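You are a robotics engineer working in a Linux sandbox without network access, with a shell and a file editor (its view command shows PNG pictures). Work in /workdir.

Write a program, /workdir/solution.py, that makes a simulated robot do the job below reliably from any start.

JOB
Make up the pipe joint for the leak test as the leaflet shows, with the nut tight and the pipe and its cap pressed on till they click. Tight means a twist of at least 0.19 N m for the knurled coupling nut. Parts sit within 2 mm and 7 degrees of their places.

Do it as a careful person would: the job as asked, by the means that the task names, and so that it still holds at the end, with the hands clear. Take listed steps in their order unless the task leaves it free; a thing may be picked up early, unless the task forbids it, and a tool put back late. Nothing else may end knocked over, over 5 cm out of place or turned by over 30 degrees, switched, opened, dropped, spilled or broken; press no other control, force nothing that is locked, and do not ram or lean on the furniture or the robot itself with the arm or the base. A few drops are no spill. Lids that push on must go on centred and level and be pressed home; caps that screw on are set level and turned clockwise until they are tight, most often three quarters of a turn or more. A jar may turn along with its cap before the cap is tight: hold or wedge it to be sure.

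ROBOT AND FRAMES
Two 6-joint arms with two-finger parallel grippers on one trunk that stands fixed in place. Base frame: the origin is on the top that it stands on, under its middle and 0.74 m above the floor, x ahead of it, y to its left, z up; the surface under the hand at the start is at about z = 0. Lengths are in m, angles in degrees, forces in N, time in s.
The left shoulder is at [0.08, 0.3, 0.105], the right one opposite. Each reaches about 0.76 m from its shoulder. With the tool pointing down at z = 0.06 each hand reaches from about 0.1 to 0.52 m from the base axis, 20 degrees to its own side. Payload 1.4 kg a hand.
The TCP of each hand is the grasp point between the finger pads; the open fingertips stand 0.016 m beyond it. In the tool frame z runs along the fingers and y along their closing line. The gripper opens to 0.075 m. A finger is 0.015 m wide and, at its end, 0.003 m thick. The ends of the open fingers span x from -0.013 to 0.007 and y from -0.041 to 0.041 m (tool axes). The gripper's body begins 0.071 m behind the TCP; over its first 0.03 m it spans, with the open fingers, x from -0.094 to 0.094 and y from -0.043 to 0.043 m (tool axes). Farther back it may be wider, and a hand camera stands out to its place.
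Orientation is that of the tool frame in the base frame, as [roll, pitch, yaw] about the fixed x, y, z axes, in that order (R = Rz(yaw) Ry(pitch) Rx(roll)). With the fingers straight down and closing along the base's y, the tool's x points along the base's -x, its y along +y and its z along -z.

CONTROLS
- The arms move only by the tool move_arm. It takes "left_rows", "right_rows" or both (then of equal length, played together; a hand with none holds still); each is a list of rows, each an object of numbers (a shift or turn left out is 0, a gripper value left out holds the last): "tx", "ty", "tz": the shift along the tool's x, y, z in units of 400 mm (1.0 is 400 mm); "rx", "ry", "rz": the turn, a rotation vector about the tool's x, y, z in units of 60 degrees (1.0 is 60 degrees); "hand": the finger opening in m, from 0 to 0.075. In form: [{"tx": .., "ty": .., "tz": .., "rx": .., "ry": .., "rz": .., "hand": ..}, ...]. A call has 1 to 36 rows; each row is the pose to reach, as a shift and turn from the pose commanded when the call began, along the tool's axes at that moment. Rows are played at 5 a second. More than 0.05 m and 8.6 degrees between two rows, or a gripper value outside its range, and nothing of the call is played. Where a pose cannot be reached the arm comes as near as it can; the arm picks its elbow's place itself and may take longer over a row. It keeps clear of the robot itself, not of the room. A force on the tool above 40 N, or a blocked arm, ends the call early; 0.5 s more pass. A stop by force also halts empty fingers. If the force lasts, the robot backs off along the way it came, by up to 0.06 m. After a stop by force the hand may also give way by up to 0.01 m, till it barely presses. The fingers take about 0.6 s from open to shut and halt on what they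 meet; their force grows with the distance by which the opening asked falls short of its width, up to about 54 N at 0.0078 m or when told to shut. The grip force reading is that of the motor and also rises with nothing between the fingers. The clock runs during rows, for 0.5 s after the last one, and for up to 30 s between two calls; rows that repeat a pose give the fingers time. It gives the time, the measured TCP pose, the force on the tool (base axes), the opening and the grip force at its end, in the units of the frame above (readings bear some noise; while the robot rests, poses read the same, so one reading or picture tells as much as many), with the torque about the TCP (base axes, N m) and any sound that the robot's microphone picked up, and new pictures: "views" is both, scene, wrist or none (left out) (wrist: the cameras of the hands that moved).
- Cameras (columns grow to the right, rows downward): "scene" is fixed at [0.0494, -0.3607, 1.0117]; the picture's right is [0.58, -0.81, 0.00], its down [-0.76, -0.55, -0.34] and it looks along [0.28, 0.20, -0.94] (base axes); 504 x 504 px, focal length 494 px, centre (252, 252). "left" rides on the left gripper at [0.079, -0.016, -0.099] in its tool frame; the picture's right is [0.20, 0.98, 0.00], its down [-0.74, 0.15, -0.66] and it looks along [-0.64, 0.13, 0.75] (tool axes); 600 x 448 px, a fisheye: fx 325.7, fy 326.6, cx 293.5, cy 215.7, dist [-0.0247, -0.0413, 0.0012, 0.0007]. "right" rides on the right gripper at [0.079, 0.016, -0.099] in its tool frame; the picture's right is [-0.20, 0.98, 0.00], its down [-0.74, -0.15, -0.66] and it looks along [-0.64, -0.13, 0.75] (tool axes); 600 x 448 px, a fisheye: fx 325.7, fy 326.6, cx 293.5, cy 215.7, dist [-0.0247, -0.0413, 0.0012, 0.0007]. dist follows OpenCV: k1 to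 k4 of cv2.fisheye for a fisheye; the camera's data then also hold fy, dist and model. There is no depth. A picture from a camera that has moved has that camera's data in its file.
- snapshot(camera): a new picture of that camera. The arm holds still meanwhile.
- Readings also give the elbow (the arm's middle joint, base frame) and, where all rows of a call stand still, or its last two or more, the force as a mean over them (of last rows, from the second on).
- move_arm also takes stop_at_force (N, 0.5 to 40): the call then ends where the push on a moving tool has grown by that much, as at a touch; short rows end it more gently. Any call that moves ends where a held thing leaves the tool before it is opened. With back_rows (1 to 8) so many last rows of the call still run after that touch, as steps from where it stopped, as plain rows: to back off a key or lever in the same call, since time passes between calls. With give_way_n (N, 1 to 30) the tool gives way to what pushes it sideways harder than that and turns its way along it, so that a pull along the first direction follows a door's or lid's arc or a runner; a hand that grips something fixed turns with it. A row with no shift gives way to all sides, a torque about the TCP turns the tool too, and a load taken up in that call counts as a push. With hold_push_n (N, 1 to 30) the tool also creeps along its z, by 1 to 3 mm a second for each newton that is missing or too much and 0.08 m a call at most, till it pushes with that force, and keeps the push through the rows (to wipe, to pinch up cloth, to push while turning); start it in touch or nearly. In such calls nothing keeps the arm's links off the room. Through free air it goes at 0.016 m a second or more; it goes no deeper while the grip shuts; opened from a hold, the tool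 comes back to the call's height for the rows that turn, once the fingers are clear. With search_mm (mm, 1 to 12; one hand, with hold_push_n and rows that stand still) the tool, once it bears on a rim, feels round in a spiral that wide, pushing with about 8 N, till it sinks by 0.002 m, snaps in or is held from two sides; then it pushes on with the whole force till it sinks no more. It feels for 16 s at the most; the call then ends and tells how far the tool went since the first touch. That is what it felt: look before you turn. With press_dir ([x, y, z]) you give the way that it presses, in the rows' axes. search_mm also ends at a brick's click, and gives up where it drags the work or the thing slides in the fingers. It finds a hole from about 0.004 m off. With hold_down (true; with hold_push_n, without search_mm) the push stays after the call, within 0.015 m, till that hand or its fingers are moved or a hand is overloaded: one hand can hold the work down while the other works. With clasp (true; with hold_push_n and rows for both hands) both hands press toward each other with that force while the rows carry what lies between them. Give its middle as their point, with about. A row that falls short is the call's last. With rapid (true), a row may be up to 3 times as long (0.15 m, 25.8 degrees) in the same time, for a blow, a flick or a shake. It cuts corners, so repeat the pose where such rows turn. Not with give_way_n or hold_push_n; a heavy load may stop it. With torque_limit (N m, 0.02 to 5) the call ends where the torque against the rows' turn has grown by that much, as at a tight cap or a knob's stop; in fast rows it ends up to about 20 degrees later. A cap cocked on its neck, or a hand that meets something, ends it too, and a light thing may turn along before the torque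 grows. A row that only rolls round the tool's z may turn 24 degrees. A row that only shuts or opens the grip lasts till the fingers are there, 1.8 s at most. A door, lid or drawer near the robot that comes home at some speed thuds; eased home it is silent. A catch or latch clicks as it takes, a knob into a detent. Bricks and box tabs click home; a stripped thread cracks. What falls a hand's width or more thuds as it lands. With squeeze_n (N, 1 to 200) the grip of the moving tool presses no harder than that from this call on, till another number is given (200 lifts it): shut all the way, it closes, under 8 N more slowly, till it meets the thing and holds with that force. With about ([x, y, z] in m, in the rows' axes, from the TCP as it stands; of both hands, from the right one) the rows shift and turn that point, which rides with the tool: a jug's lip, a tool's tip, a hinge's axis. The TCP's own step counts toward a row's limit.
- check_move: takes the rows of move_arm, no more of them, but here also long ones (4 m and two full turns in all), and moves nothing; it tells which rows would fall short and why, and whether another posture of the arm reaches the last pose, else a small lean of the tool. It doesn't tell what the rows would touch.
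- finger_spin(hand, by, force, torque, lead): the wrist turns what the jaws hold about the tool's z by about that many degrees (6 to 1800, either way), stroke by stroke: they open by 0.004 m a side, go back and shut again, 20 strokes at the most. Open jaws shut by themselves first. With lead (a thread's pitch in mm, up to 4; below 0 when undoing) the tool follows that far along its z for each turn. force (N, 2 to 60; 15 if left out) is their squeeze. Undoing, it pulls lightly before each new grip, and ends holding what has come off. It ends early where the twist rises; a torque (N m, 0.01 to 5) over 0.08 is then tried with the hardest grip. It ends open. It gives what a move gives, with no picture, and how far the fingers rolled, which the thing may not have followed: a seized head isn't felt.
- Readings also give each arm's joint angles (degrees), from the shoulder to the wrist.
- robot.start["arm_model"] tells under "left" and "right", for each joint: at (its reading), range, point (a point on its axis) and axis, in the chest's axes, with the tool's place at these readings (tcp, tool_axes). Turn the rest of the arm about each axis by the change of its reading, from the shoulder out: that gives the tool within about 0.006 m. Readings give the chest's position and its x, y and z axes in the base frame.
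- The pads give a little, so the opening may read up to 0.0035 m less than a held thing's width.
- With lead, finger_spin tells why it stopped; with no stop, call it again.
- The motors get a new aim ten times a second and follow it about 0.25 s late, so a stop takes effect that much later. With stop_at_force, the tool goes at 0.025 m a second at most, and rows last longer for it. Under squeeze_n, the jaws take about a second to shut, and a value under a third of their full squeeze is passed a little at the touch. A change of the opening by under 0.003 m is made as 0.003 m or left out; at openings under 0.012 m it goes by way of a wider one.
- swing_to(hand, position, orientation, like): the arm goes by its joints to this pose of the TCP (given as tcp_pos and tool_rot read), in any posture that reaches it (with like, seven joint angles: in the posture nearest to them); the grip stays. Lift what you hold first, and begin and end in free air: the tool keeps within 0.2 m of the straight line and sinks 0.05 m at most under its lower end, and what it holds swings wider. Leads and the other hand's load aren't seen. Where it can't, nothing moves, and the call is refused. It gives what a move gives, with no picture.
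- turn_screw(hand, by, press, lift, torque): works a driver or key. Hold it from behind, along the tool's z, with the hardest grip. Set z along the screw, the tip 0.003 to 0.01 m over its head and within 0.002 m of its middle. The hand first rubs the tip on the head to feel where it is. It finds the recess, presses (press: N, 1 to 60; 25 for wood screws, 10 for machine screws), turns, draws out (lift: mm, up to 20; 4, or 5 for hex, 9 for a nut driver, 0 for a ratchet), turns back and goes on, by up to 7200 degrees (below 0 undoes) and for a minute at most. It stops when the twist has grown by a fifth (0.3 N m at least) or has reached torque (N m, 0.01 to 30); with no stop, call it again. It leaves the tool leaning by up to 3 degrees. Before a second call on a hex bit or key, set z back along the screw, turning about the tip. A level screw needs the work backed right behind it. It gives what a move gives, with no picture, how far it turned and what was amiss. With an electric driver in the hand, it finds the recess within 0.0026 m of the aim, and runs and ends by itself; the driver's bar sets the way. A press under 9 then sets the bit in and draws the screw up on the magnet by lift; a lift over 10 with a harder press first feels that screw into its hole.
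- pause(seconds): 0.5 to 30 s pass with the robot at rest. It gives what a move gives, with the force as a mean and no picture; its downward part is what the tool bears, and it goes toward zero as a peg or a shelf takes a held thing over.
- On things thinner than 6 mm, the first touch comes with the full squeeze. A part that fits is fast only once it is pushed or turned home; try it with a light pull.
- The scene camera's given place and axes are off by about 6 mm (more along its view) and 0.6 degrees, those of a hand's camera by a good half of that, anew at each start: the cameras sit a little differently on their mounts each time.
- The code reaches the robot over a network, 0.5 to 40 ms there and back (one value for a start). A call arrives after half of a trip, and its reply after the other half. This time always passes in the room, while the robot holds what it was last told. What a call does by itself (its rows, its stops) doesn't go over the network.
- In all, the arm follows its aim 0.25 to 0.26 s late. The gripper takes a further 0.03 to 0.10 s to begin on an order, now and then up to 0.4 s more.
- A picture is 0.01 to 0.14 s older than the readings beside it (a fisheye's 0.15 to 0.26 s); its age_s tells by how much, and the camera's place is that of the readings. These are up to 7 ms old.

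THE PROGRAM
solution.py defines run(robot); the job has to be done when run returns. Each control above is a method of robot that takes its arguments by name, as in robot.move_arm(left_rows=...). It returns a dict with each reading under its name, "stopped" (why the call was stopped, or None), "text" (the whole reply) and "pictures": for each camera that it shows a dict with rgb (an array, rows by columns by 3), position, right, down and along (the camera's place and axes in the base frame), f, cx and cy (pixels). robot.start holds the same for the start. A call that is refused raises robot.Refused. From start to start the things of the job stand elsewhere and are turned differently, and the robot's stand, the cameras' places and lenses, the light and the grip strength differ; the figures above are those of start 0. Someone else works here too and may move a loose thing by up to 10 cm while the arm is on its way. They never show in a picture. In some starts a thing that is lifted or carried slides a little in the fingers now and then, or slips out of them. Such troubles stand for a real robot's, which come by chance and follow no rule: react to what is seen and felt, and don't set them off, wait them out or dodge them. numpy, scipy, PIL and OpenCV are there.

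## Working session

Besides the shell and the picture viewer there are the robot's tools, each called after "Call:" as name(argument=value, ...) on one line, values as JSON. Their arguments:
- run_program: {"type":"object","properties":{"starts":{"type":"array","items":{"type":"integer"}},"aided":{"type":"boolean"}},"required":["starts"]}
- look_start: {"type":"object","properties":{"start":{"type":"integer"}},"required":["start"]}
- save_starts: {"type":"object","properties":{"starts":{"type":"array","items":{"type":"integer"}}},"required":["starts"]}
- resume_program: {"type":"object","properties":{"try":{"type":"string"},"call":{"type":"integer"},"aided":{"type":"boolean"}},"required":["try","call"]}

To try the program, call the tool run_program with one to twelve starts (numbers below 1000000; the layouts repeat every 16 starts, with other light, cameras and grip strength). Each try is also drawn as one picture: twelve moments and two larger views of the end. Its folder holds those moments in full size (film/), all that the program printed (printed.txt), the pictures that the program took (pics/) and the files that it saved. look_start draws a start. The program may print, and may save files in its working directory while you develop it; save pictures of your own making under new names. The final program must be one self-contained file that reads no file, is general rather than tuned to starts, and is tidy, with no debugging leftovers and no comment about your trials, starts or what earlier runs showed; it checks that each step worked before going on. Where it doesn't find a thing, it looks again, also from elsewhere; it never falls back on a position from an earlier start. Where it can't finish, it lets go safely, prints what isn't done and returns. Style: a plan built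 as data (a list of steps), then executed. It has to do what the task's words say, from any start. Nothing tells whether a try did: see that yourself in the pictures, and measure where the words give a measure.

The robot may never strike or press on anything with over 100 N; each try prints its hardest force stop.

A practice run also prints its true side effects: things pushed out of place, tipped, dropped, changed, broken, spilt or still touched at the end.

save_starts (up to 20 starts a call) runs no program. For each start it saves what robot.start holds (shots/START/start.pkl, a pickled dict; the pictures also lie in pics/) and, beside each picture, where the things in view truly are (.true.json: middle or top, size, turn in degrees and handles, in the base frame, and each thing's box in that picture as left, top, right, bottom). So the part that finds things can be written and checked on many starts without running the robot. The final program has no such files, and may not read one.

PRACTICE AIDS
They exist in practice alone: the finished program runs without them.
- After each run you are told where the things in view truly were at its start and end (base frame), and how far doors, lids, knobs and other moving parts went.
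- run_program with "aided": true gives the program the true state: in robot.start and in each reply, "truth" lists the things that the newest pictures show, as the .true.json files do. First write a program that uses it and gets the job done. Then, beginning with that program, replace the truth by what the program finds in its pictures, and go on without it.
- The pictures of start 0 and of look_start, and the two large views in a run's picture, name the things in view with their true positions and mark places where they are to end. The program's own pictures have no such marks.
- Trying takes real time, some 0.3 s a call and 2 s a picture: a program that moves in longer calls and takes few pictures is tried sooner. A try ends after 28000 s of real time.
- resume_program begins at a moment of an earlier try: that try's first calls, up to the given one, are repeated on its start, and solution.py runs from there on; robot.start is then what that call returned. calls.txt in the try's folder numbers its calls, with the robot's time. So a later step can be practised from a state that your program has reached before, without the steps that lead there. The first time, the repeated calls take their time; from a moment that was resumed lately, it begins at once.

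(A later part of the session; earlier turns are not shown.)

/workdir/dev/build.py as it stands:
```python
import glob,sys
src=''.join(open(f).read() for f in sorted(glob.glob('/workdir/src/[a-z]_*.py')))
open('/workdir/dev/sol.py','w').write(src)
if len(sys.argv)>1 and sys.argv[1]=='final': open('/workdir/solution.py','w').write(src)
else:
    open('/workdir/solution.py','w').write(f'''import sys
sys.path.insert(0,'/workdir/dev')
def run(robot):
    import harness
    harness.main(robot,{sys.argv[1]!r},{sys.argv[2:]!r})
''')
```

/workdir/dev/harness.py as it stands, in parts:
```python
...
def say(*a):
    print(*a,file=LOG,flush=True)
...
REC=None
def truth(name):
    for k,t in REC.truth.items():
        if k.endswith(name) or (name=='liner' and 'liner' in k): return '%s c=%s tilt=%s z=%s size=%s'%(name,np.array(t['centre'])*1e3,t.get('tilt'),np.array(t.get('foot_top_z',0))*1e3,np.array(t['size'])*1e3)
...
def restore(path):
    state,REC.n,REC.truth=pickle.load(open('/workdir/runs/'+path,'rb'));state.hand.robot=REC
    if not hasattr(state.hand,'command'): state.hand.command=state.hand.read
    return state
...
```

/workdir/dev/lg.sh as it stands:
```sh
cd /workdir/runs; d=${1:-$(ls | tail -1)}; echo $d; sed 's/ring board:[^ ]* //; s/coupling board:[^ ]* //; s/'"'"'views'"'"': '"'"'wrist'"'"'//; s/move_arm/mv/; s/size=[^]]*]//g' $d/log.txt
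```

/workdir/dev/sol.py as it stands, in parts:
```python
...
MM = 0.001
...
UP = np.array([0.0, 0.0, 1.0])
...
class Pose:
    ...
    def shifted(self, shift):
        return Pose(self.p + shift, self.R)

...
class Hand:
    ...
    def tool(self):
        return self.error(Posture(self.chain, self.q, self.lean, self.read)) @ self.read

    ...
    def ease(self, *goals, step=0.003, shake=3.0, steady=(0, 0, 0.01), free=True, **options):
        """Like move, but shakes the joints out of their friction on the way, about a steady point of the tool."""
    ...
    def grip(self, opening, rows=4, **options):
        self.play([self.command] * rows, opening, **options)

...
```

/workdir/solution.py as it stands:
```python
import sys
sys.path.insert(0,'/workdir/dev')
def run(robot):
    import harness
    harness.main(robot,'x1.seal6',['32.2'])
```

View /workdir/pics/o.png

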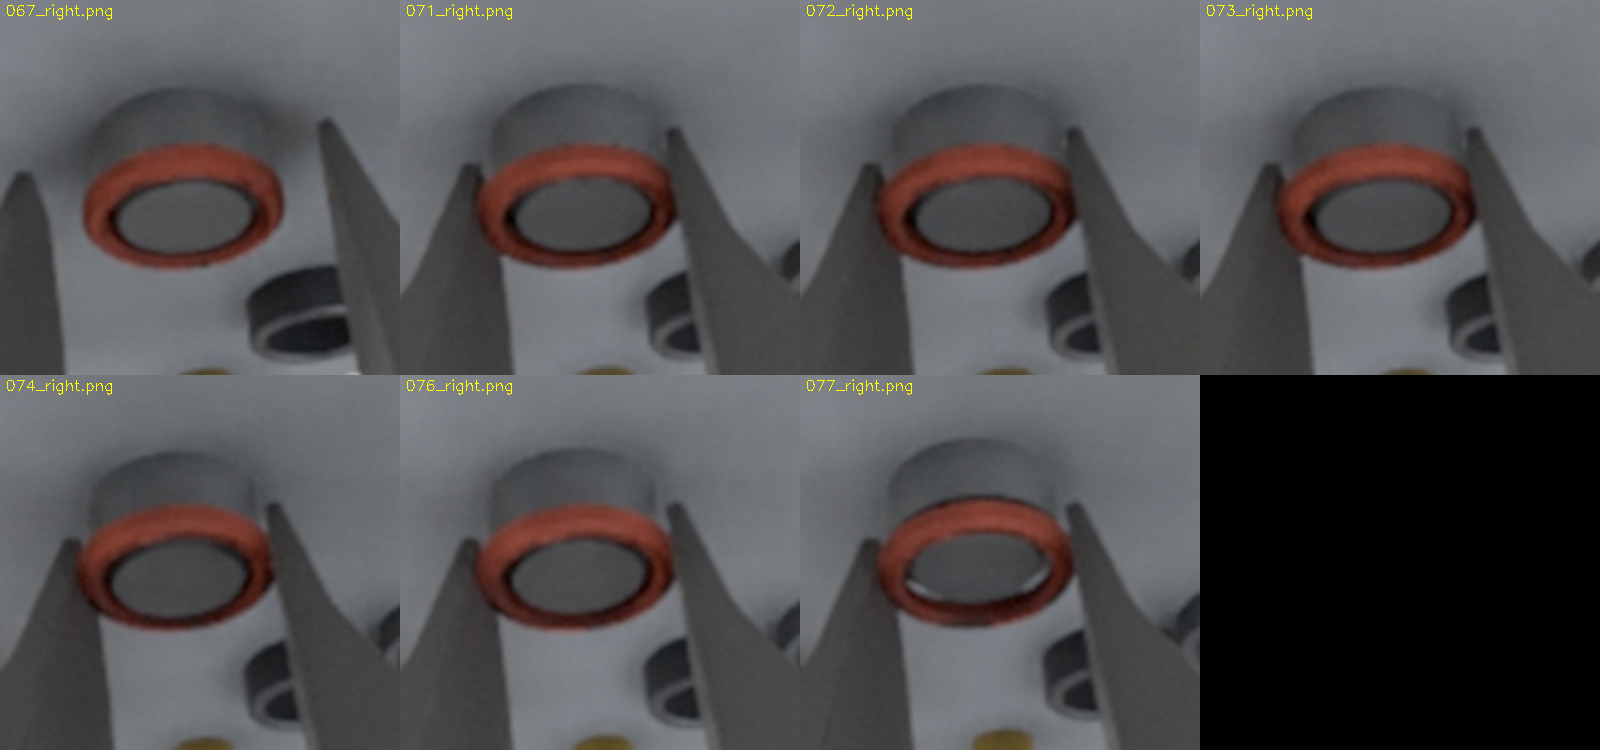

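```bash
cd /workdir; cat >> dev/x1.py <<'E'
def tr(name):
    return [t for k,t in H.REC.truth.items() if k.endswith(name)][0]
def seal7(robot,shake,*os):
    s=restore('012_start0/cp_seal_around.pkl');hand,sc=s.hand,s.scene
    G=hand.tool.shifted(0.5*MM*UP)
    def st():
        t=tr('seal');return '[o %.1f f %.1f z %.0f t %d xy %.0f %.0f%s]'%(hand.opening*1e3,H.REC.log[-1][3]['right_gripper_force'],t['centre'][2]*1e3,t['tilt'],t['centre'][0]*1e3,t['centre'][1]*1e3,' LEFT' if hand.stopped else '')
    for o in os:
        hand.ease(G,opening=0.040);out=[]
        hand.grip(float(o)*MM,views='wrist');out.append(st())
        hand.ease(G.shifted(0.009*UP),step=0.003,shake=float(shake),views='wrist');out.append(st())
        hand.ease(G.shifted(0.012*UP),G.shifted(0.009*UP),step=0.0003,shake=2,views='wrist');out.append(st())
        hand.ease(G,step=0.003,shake=2);hand.grip(0.040,views='wrist');out.append(st())
        say('RES',o,*out)
        if tr('seal')['tilt'] not in (0,180) or abs(tr('seal')['centre'][2]-.023)>.001: break
E
python dev/build.py x1.seal7 2 34.4 34.1 33.8 33.5 33.2 33.0 32.8 32.6 32.4 32.2 32 31.6 31.2
```

```text
(no output)
```

Call:
resume_program(try="012_start0", call=46, aided=true)

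```text
start 0: the program ran to its end; ended at 323 s after 78 calls; force stops 0; side effects: none; picture: runs/016_start0/film.png
truly, at the start (base frame, m): fitting stand middle [0.38, -0.2, 0.043], turned -90.0 degrees; rubber seal middle [0.35, 0.04, 0.023], turned -90.0 degrees; thrust ring middle [0.382, 0.107, 0.014], turned 161.0 degrees; grip ring middle [0.44, 0.04, 0.023], turned -90.0 degrees; pipe liner middle [0.44, 0.12, 0.022], turned -90.0 degrees; marked pipe middle [0.434, -0.521, 0.068], turned -91.0 degrees; knurled coupling nut middle [0.346, -0.444, 0.029], turned -91.0 degrees; push-on cap middle [0.436, -0.44, 0.031], turned -91.0 degrees; coupling board middle [0.385, -0.48, 0.014], turned -91.0 degrees; pipe joint leaflet middle [0.62, -0.204, 0.133], turned -92.0 degrees; ring board middle [0.395, 0.08, 0.012], turned -90.0 degrees
truly, at the end (base frame, m): fitting stand middle [0.38, -0.2, 0.043], turned -90.0 degrees; rubber seal middle [0.352, 0.039, 0.023], turned -86.0 degrees; thrust ring middle [0.382, 0.107, 0.014], turned 161.0 degrees; grip ring middle [0.441, 0.04, 0.023], turned -90.0 degrees; pipe liner middle [0.44, 0.12, 0.022], turned -90.0 degrees; marked pipe middle [0.367, -0.2, 0.1], turned -45.0 degrees; knurled coupling nut middle [0.346, -0.444, 0.029], turned -91.0 degrees; push-on cap middle [0.436, -0.44, 0.031], turned -91.0 degrees; ring board middle [0.396, 0.08, 0.012], turned -90.0 degrees; pipe joint leaflet middle [0.62, -0.204, 0.133], turned -92.0 degrees
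```

```bash
cd /workdir/dev; bash lg.sh | grep -v '^#'
```

```text
016_start0
RES 34.4 [o 34.6 f 0.1 z 23 t 0 xy 350 40] [o 34.6 f 0.1 z 23 t 0 xy 350 40] [o 34.6 f 0.1 z 23 t 0 xy 351 39] [o 39.5 f 0.1 z 23 t 0 xy 351 40]
RES 34.1 [o 34.6 f 0.0 z 23 t 0 xy 351 40] [o 34.6 f 0.0 z 23 t 0 xy 351 40] [o 34.6 f 0.0 z 23 t 0 xy 351 39] [o 39.5 f 0.1 z 23 t 0 xy 351 39]
RES 33.8 [o 33.4 f 0.0 z 23 t 0 xy 351 40] [o 33.4 f 0.0 z 23 t 0 xy 351 40] [o 33.4 f 0.1 z 23 t 0 xy 351 40] [o 39.5 f 0.0 z 23 t 0 xy 351 40]
RES 33.5 [o 33.4 f 0.0 z 23 t 0 xy 351 40] [o 33.4 f 0.1 z 23 t 0 xy 351 40] [o 33.4 f 0.1 z 23 t 0 xy 351 40] [o 39.5 f 0.1 z 23 t 0 xy 351 40]
RES 33.2 [o 33.4 f 0.0 z 23 t 0 xy 351 40] [o 33.4 f 0.0 z 23 t 0 xy 351 40] [o 33.4 f 0.1 z 23 t 0 xy 351 40] [o 39.5 f 0.1 z 23 t 0 xy 351 40]
RES 33.0 [o 32.7 f 0.0 z 23 t 0 xy 351 41] [o 32.7 f 0.2 z 23 t 0 xy 351 40] [o 32.7 f 0.1 z 23 t 0 xy 351 40] [o 39.5 f 0.1 z 23 t 0 xy 351 40]
RES 32.8 [o 32.7 f 0.0 z 23 t 0 xy 351 40] [o 32.7 f 0.1 z 23 t 0 xy 351 40] [o 32.7 f 0.1 z 23 t 0 xy 351 39] [o 39.5 f 0.0 z 23 t 0 xy 351 40]
RES 32.6 [o 32.7 f 0.2 z 23 t 0 xy 351 40] [o 32.7 f 0.0 z 23 t 0 xy 351 40] [o 32.7 f 0.2 z 23 t 0 xy 351 41] [o 39.5 f 0.0 z 23 t 0 xy 351 40]
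RES 32.4 [o 32.7 f 0.1 z 23 t 0 xy 352 39] [o 32.7 f 0.2 z 23 t 0 xy 351 40] [o 32.7 f 0.1 z 23 t 0 xy 351 40] [o 39.5 f 0.1 z 23 t 0 xy 351 40]
RES 32.2 [o 32.7 f 0.1 z 23 t 0 xy 351 40] [o 32.7 f 0.0 z 23 t 0 xy 351 40] [o 32.7 f 0.1 z 23 t 0 xy 351 40] [o 39.5 f 0.1 z 23 t 0 xy 351 40]
RES 32 [o 32.3 f 4.0 z 23 t 0 xy 351 40] [o 31.9 f 2.0 z 29 t 0 xy 350 39 LEFT] [o 32.3 f 4.1 z 23 t 3 xy 351 39] [o 40.3 f 0.1 z 23 t 0 xy 351 40]
RES 31.6 [o 32.3 f 5.5 z 23 t 0 xy 351 40] [o 31.9 f 4.4 z 24 t 1 xy 350 38 LEFT] [o 31.9 f 3.0 z 24 t 3 xy 351 38 LEFT] [o 40.3 f 0.0 z 23 t 0 xy 351 39]
RES 31.2 [o 32.3 f 5.1 z 23 t 0 xy 351 39] [o 31.5 f 1.5 z 27 t 0 xy 351 40] [o 32.3 f 5.2 z 23 t 0 xy 352 39] [o 40.3 f 0.2 z 23 t 0 xy 352 39]
```

```bash
cd /workdir; ls; ls src dev runs; wc -l src/* dev/*.py; cat src/a_head.py src/b_shapes.py
```

```text
dev
pics
runs
shots
solution.py
src
start0
dev:
__pycache__
base.py
build.py
bundle.py
cam.py
errm.py
fit_003_start3.pkl
fit_004_start1.pkl
fit_004_start10.pkl
fit_004_start7.pkl
fitb1.0_003_start3.pkl
fitb1.0_004_start1.pkl
fitb1.0_004_start10.pkl
fitb1.0_004_start7.pkl
fitb1.1_003_start3.pkl
fitb1.1_004_start1.pkl
fitb1.1_004_start10.pkl
fitb1.1_004_start7.pkl
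fitb2.2_003_start3.pkl
fitb2.2_004_start1.pkl
fitb2.2_004_start10.pkl
fitb2.2_004_start7.pkl
harness.py
kin.py
lg.sh
lib.py
o1.txt
o2.txt
off.py
ov.py
raw.py
sheet.py
sol.py
t1.py
t2.py
t3.py
t4.py
t5.py
x1.py

runs:
002_start1
003_start3
004_start1
004_start10
004_start7
006_start0
007_start0
008_start0
009_start0
010_start0
011_start0
012_start0
013_start0
014_start0
015_start0
016_start0

src:
a_head.py
b_shapes.py
c_vision.py
d_belief.py
e_hand.py
f_scene.py
    92 src/a_head.py
   231 src/b_shapes.py
   242 src/c_vision.py
   200 src/d_belief.py
   130 src/e_hand.py
    84 src/f_scene.py
    34 dev/base.py
    11 dev/build.py
   100 dev/bundle.py
    35 dev/cam.py
    43 dev/errm.py
    62 dev/harness.py
    29 dev/kin.py
    29 dev/lib.py
    58 dev/off.py
     9 dev/ov.py
     9 dev/raw.py
    10 dev/sheet.py
   979 dev/sol.py
    22 dev/t1.py
    26 dev/t2.py
    23 dev/t3.py
    44 dev/t4.py
    22 dev/t5.py
   211 dev/x1.py
  2735 total
import cv2
import numpy as np
from scipy import ndimage
from scipy.spatial.transform import Rotation

MM = 0.001
DEG = np.pi / 180
UP = np.array([0.0, 0.0, 1.0])


# ---------------------------------------------------------------- geometry

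def unit(v):
    v = np.asarray(v, float)
    return v / np.maximum(np.linalg.norm(v, axis=-1, keepdims=True), 1e-12)


def turn(vector):
    return cv2.Rodrigues(np.array(vector, float))[0]


def rotvec(R):
    sine = np.array([R[2, 1] - R[1, 2], R[0, 2] - R[2, 0], R[1, 0] - R[0, 1]]) / 2
    size, cosine = np.linalg.norm(sine), (np.trace(R) - 1) / 2
    if cosine < -0.99:
        return Rotation.from_matrix(R).as_rotvec()
    return sine * np.arctan2(size, cosine) / max(size, 1e-12)


def angle_between(a, b):
    return float(np.degrees(np.arccos(np.clip(unit(a) @ unit(b), -1, 1))))


def aligning(a, b):
    """The shortest turn that takes direction a to direction b."""
    return turn(unit(np.cross(a, b)) * np.radians(angle_between(a, b)))


class Pose:
    """A place p and a turn R."""

    def __init__(self, p=(0, 0, 0), R=None):
        self.p = np.array(p, float)
        self.R = np.eye(3) if R is None else np.array(R, float)

    def __matmul__(self, other):
        return Pose(self.R @ other.p + self.p, self.R @ other.R)

    def __call__(self, points):
        return np.asarray(points, float) @ self.R.T + self.p

    def inv(self):
        return Pose(-self.R.T @ self.p, self.R.T)

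    def moved(self, step):
        """Shifted by step[:3] and turned about its own origin by step[3:], in the outer axes."""
        return Pose(self.p + step[:3], turn(step[3:]) @ self.R)

    def shifted(self, shift):
        return Pose(self.p + shift, self.R)

    def minus(self, other):
        return np.concatenate([self.p - other.p, rotvec(self.R @ other.R.T)])

    @property
    def axis(self):
        return self.R[:, 2]


def hinge(point, vector):
    """A turn by a rotation vector about a point."""
    R = turn(vector)
    return Pose(point - R @ point, R)


def lever(arm):
    """Takes a small shift and turn of one point to those of a point that lies arm away on the same body."""
    x, y, z = arm
    matrix = np.eye(6)
    matrix[:3, 3:] = [[0, z, -y], [-z, 0, x], [y, -x, 0]]
    return matrix


def twice(R):
    matrix = np.zeros((6, 6))
    matrix[:3, :3] = matrix[3:, 3:] = R
    return matrix


def spread(across, up, tilt, yaw=0.001):
    """Standard deviations, given in mm and degrees, for the six ways that a thing may lie off."""
    return np.r_[np.array([across, across, up]) * MM, np.array([tilt, tilt, yaw]) * DEG]


# ---------------------------------------------------------------- shapes

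# Colour channels; each reads higher on its material than on what surrounds it.
LIGHT, DARK, RED, BLUE, BRASS = range(5)
CHANNELS = np.array([[0.30, 0.50, 0.20], [-0.30, -0.50, -0.20], [0.9, -0.6, -0.3],
                     [-0.7, 0.0, 0.7], [0.5, 0.3, -0.8]], np.float32)
GAMMAS = np.array([2.1, 2.1, 1.6, 1.6, 1.6], np.float32)
CONTRAST = np.array([0.03, 0.03, 0.05, 0.05, 0.04])
PLATE_CURVES = 1000
SIGHT = 0.5


class Edges:
    """Edge points, the way along each, the way into its stronger side, its channel and its curve."""
    FIELDS = ("point", "along", "inward", "channel", "curve", "tag")

    def __init__(self, *values):
        for name, value in zip(self.FIELDS, values):
            setattr(self, name, np.asarray(value))

    def __getitem__(self, keep):
        return Edges(*(getattr(self, name)[keep] for name in self.FIELDS))

    def __len__(self):
        return len(self.point)

    @staticmethod
    def join(parts):
        return Edges(*(np.concatenate([getattr(e, name) for e in parts]) for name in Edges.FIELDS))

    def placed(self, pose):
        return Edges(pose(self.point), self.along @ pose.R.T, self.inward @ pose.R.T,
                     self.channel, self.curve, self.tag)


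class Turned:
    """A solid of revolution about z, from a closed profile that runs up its outer wall.

    A corner is (radius, height, marks) in mm. Its marks say what to look for in a picture:
    o  its circle where that is an outline,     h  the same, as the lit rim of a dark hole,
    c  its circle where it is a crease,         s  the outline of the wall up to the next corner,
    b  its circle as the foot of a brass stud,  n  circle and wall are of brass.
    """

    def __init__(self, channel, corners):
        self.channel = channel
        self.marks = [c[2] for c in corners]
        self.set_profile(np.array([c[:2] for c in corners], float) * MM)

    def set_profile(self, rz):
        self.rz = rz
        self.run = unit(np.roll(rz, -1, 0) - rz)
        self.normal = np.c_[self.run[:, 1], -self.run[:, 0]]
        self.radius, self.height = rz[:, 0].max(), rz[:, 1].max()

    def edges(self, eye, spacing):
        parts = []
        for i, marks in enumerate(self.marks):
            channel = BRASS if "n" in marks else self.channel
            if set(marks) & set("ohcb"):
                parts.append(self._circle(i, marks, channel, eye, spacing))
            if "s" in marks:
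                parts += self._wall(i, channel, eye, spacing)
        found = Edges.join(parts)
        return found[~self.hides(found.point + 0.15 * MM * found.tag[:, 3:], eye)]

    def _circle(self, i, marks, channel, eye, spacing):
        r, z = self.rz[i]
        phi = np.linspace(0, 2 * np.pi, max(12, int(2 * np.pi * r / spacing)), endpoint=False)
        out = np.c_[np.cos(phi), np.sin(phi), 0 * phi]

        def spun(v):
            return v[0] * out + v[1] * UP

        point = spun((r, z))
        view = unit(eye - point)
        before, after = ((spun(self.normal[k]) * view).sum(1) for k in (i - 1, i))
        crease = (before > 0) & (after > 0)
        outline = before * after < 0
        after_is_lit = self.normal[i, 1] > self.normal[i - 1, 1]
        if "b" in marks:
            keep, use_after, channels = crease, crease, np.full(len(phi), BRASS)
        else:
            keep = (outline & bool(set(marks) & set("oh"))) | (crease & ("c" in marks))
            use_after = np.where(crease, after_is_lit, after > 0)
            channels = np.where(crease | ("h" in marks), LIGHT, channel)
        inward = np.where(use_after[:, None], spun(self.run[i]), -spun(self.run[i - 1]))
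        lift = spun(unit(self.normal[i] + self.normal[i - 1]))
        tag = np.c_[np.full(len(phi), i), 0 * phi, phi, lift]
        return Edges(point, np.cross(UP, out), inward, channels, 4 * i + crease, tag)[keep]

    def _wall(self, i, channel, eye, spacing):
        a, b = self.rz[i], self.rz[(i + 1) % len(self.rz)]
        nr, nz = self.normal[i]
        reach = nr * np.hypot(eye[0], eye[1])
        lean = nr * a[0] + nz * (a[1] - eye[2])
        if abs(lean) >= abs(reach):
            return []
        count = max(1, int(np.linalg.norm(b - a) / spacing))
        share = (np.arange(count) + 0.5) / count
        rz = a + share[:, None] * (b - a)
        parts = []
        for side in (0, 1):
            phi = np.arctan2(eye[1], eye[0]) + (2 * side - 1) * np.arccos(lean / reach)
            out = np.array([np.cos(phi), np.sin(phi), 0])
            one = np.ones((count, 1))
            normal = one * (nr * out + nz * UP)
            parts.append(Edges(rz[:, :1] * out + rz[:, 1:] * UP, one * (self.run[i, 0] * out + self.run[i, 1] * UP),
                               -normal, np.full(count, channel), np.full(count, 4 * i + 2 + side),
                               np.c_[one * i, share, one * phi, normal]))
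        return parts

    def hides(self, points, eye):
        """Which of the points have this solid between them and the eye."""
        d = eye - points
        hit = np.zeros(len(points), bool)
        dd, pd, pp = (d[:, :2] ** 2).sum(1), (points[:, :2] * d[:, :2]).sum(1), (points[:, :2] ** 2).sum(1)
        with np.errstate(divide="ignore", invalid="ignore"):
            for (r0, z0), (r1, z1) in zip(self.rz, np.roll(self.rz, -1, 0)):
                if abs(z1 - z0) < 1e-5:
                    s = (z0 - points[:, 2]) / d[:, 2]
                    r2 = pp + s * (2 * pd + s * dd)
                    hit |= (s > 0) & (s < 1) & (r2 >= min(r0, r1) ** 2) & (r2 <= max(r0, r1) ** 2)
                elif max(r0, r1) > 0:
                    k = (r1 - r0) / (z1 - z0)
                    e, f = r0 + k * (points[:, 2] - z0), k * d[:, 2]
                    a, b = dd - f * f, pd - e * f
                    root = np.sqrt(b * b - a * (pp - e * e))
                    for s in ((root - b) / a, (-root - b) / a):
                        z = points[:, 2] + s * d[:, 2]
                        hit |= (s > 0) & (s < 1) & (z >= min(z0, z1)) & (z <= max(z0, z1))
        return hit


class Plate:
    """A flat box that lies on the table; sizes in mm."""

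    def __init__(self, length, width, height, channel):
        self.half = np.array([length, width]) * MM / 2
        self.height, self.channel = height * MM, channel
        self.radius = float(np.linalg.norm(self.half))

    def edges(self, eye, spacing):
        parts = []
        for i, out in enumerate(np.array([[1.0, 0, 0], [0, 1, 0], [-1, 0, 0], [0, -1, 0]])):
            along = np.cross(UP, out)
            depth, span = self.half[i % 2], self.half[1 - i % 2] - 3 * MM
            s = np.linspace(-span, span, max(4, int(span / spacing)))[:, None]
            one = np.ones_like(s)
            facing = (eye @ out - depth) / np.linalg.norm(eye - depth * out)
            if not -0.02 < facing < 0.12:
                near = facing > 0
                line = (depth + (0 if near else 0.3 * MM)) * out + s * along + self.height * UP
                parts.append(Edges(line, one * along, -one * out, np.full(len(s), LIGHT if near else self.channel),
                                   np.full(len(s), PLATE_CURVES + i), np.c_[one * i, s, one * 0, one * out]))
        return Edges.join(parts)

    def hides(self, points, eye):
        return np.zeros(len(points), bool)


class Stand:
    """The fitting on its plate."""

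    def __init__(self, plate, fitting):
        self.plate, self.fitting = plate, fitting
        self.radius, self.height = plate.radius, fitting.height

    def edges(self, eye, spacing):
        plate = self.plate.edges(eye, spacing)
        return Edges.join([plate[~self.fitting.hides(plate.point, eye)], self.fitting.edges(eye, spacing)])

    def hides(self, points, eye):
        return self.fitting.hides(points, eye)


class Fingertips:
    """The outlines of the two wide open fingertips as the hand's own camera sees them; mm in the tool frame."""

    def __init__(self, *outlines):
        parts = []
        for n, corners in enumerate(np.array(o) * MM for o in outlines):
            for i, (a, b) in enumerate(zip(corners[:-1], corners[1:])):
                count = max(1, int(np.linalg.norm((b - a)[1:]) / MM))
                points = a + (np.arange(count)[:, None] + 0.5) / count * (b - a)
                along = np.tile(unit(b - a), (count, 1))
                parts.append(Edges(points, along, np.cross(points - MOUNT.p, along), np.full(count, DARK),
                                   np.full(count, 10 * n + i), np.zeros((count, 6))))
        self.all = Edges.join(parts)
        self.radius = self.height = 0.04

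    def edges(self, eye, spacing):
        return self.all

    def hides(self, points, eye):
        return np.zeros(len(points), bool)


def torus(middle, half_width, half_height, lift):
    a = np.linspace(0, 2 * np.pi, 16, endpoint=False) + np.pi / 16
    return [(middle + half_width * np.cos(t), lift + half_height * np.sin(t), "os") for t in a]


MOUNT = Pose(np.array([79.5, 16.3, -98.2]) * MM, turn([-0.5148, -0.6325, 1.6896]))
FINGER_HULLS = [np.array(h) * MM for h in (
    [(7, 0, 17), (7, 3, 17), (-3, 0, 19), (-13, 0, 14), (-33, 0, -12), (7, 9, -12), (7, 0, -12)],
    [(7, 0, -11), (7, 9, -11), (-33, 0, -11), (-48, 0, -35), (-48, 0, -70), (8, 0, -70), (8, 29, -65), (6, 29, -46)])]
LEFT_TIP = [(5.6, -43.67, 0.8), (5.6, -40.56, 18.5), (4.6, -37.92, 18.45), (-1.35, -37.5, 18.0),
            (-5.26, -37.5, 17.2), (-9.83, -37.5, 12.8)]
RIGHT_TIP = [(-11.4, 38.8, 23.9), (-1.4, 38.42, 22.5), (4.6, 38.07, 19.85), (5.6, 40.36, 18.8), (5.6, 43.88, -1.3)]
FITTING = Turned(DARK, [(0, 21, ""), (26, 21, ""), (26, 33, ""), (19.3, 33, "s"), (20.1, 68, ""), (21.6, 68, "s"),
                        (21.1, 85, "oc"), (17.8, 84.4, "hc"), (17.5, 66, ""), (13, 66, ""), (13, 40, ""), (0, 40, "")])
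SHAPES = {
    "fingertips": Fingertips(LEFT_TIP, RIGHT_TIP),
    "stand": Stand(Plate(127.6, 127.6, 21.7, LIGHT), FITTING),
    "fitting": FITTING,
    "board": Plate(168.9, 188.9, 7.6, DARK),
    "pipe": Turned(BLUE, [(10.5, 0.5, ""), (12.6, 0.5, "os"), (12.6, 119.9, "o"), (10.9, 120.3, "hc")]),
    "seal": Turned(RED, torus(14.9, 1.9, 2.4, 3.0)),
    "thrust ring": Turned(DARK, [(13.1, 0.7, ""), (16.75, 0.7, "os"), (16.85, 11.95, "oc"), (13.1, 11.5, "hc")]),
    "grip ring": Turned(LIGHT, [(12.7, 0.3, ""), (17.2, 0.3, "os"), (17.2, 3.4, "os"), (15.35, 13, "o"),
                                (12.7, 13, "hc")]),
    "liner": Turned(BRASS, [(7.2, 0.7, ""), (9.5, 0.7, "os"), (9.85, 25, ""), (12.2, 25, "s"), (12.2, 27, "o"),
                            (7.2, 27.1, "hc")]),
    "nut": Turned(BLUE, [(21.5, 0.5, ""), (27, 0.5, "os"), (27.2, 33.6, "os"), (19.7, 42, "o"), (13.5, 42, "hc"),
                         (13.5, 38, ""), (21.5, 28, "")]),
    "cap": Turned(DARK, [(13, 0, ""), (19.3, 0, "os"), (19.45, 31.1, "oc"), (16.4, 33.9, "o"), (4.8, 34.2, "bns"),
                         (4.1, 45.4, "on"), (0, 45.4, ""), (0, 28, ""), (13, 28, "")]),
}
```

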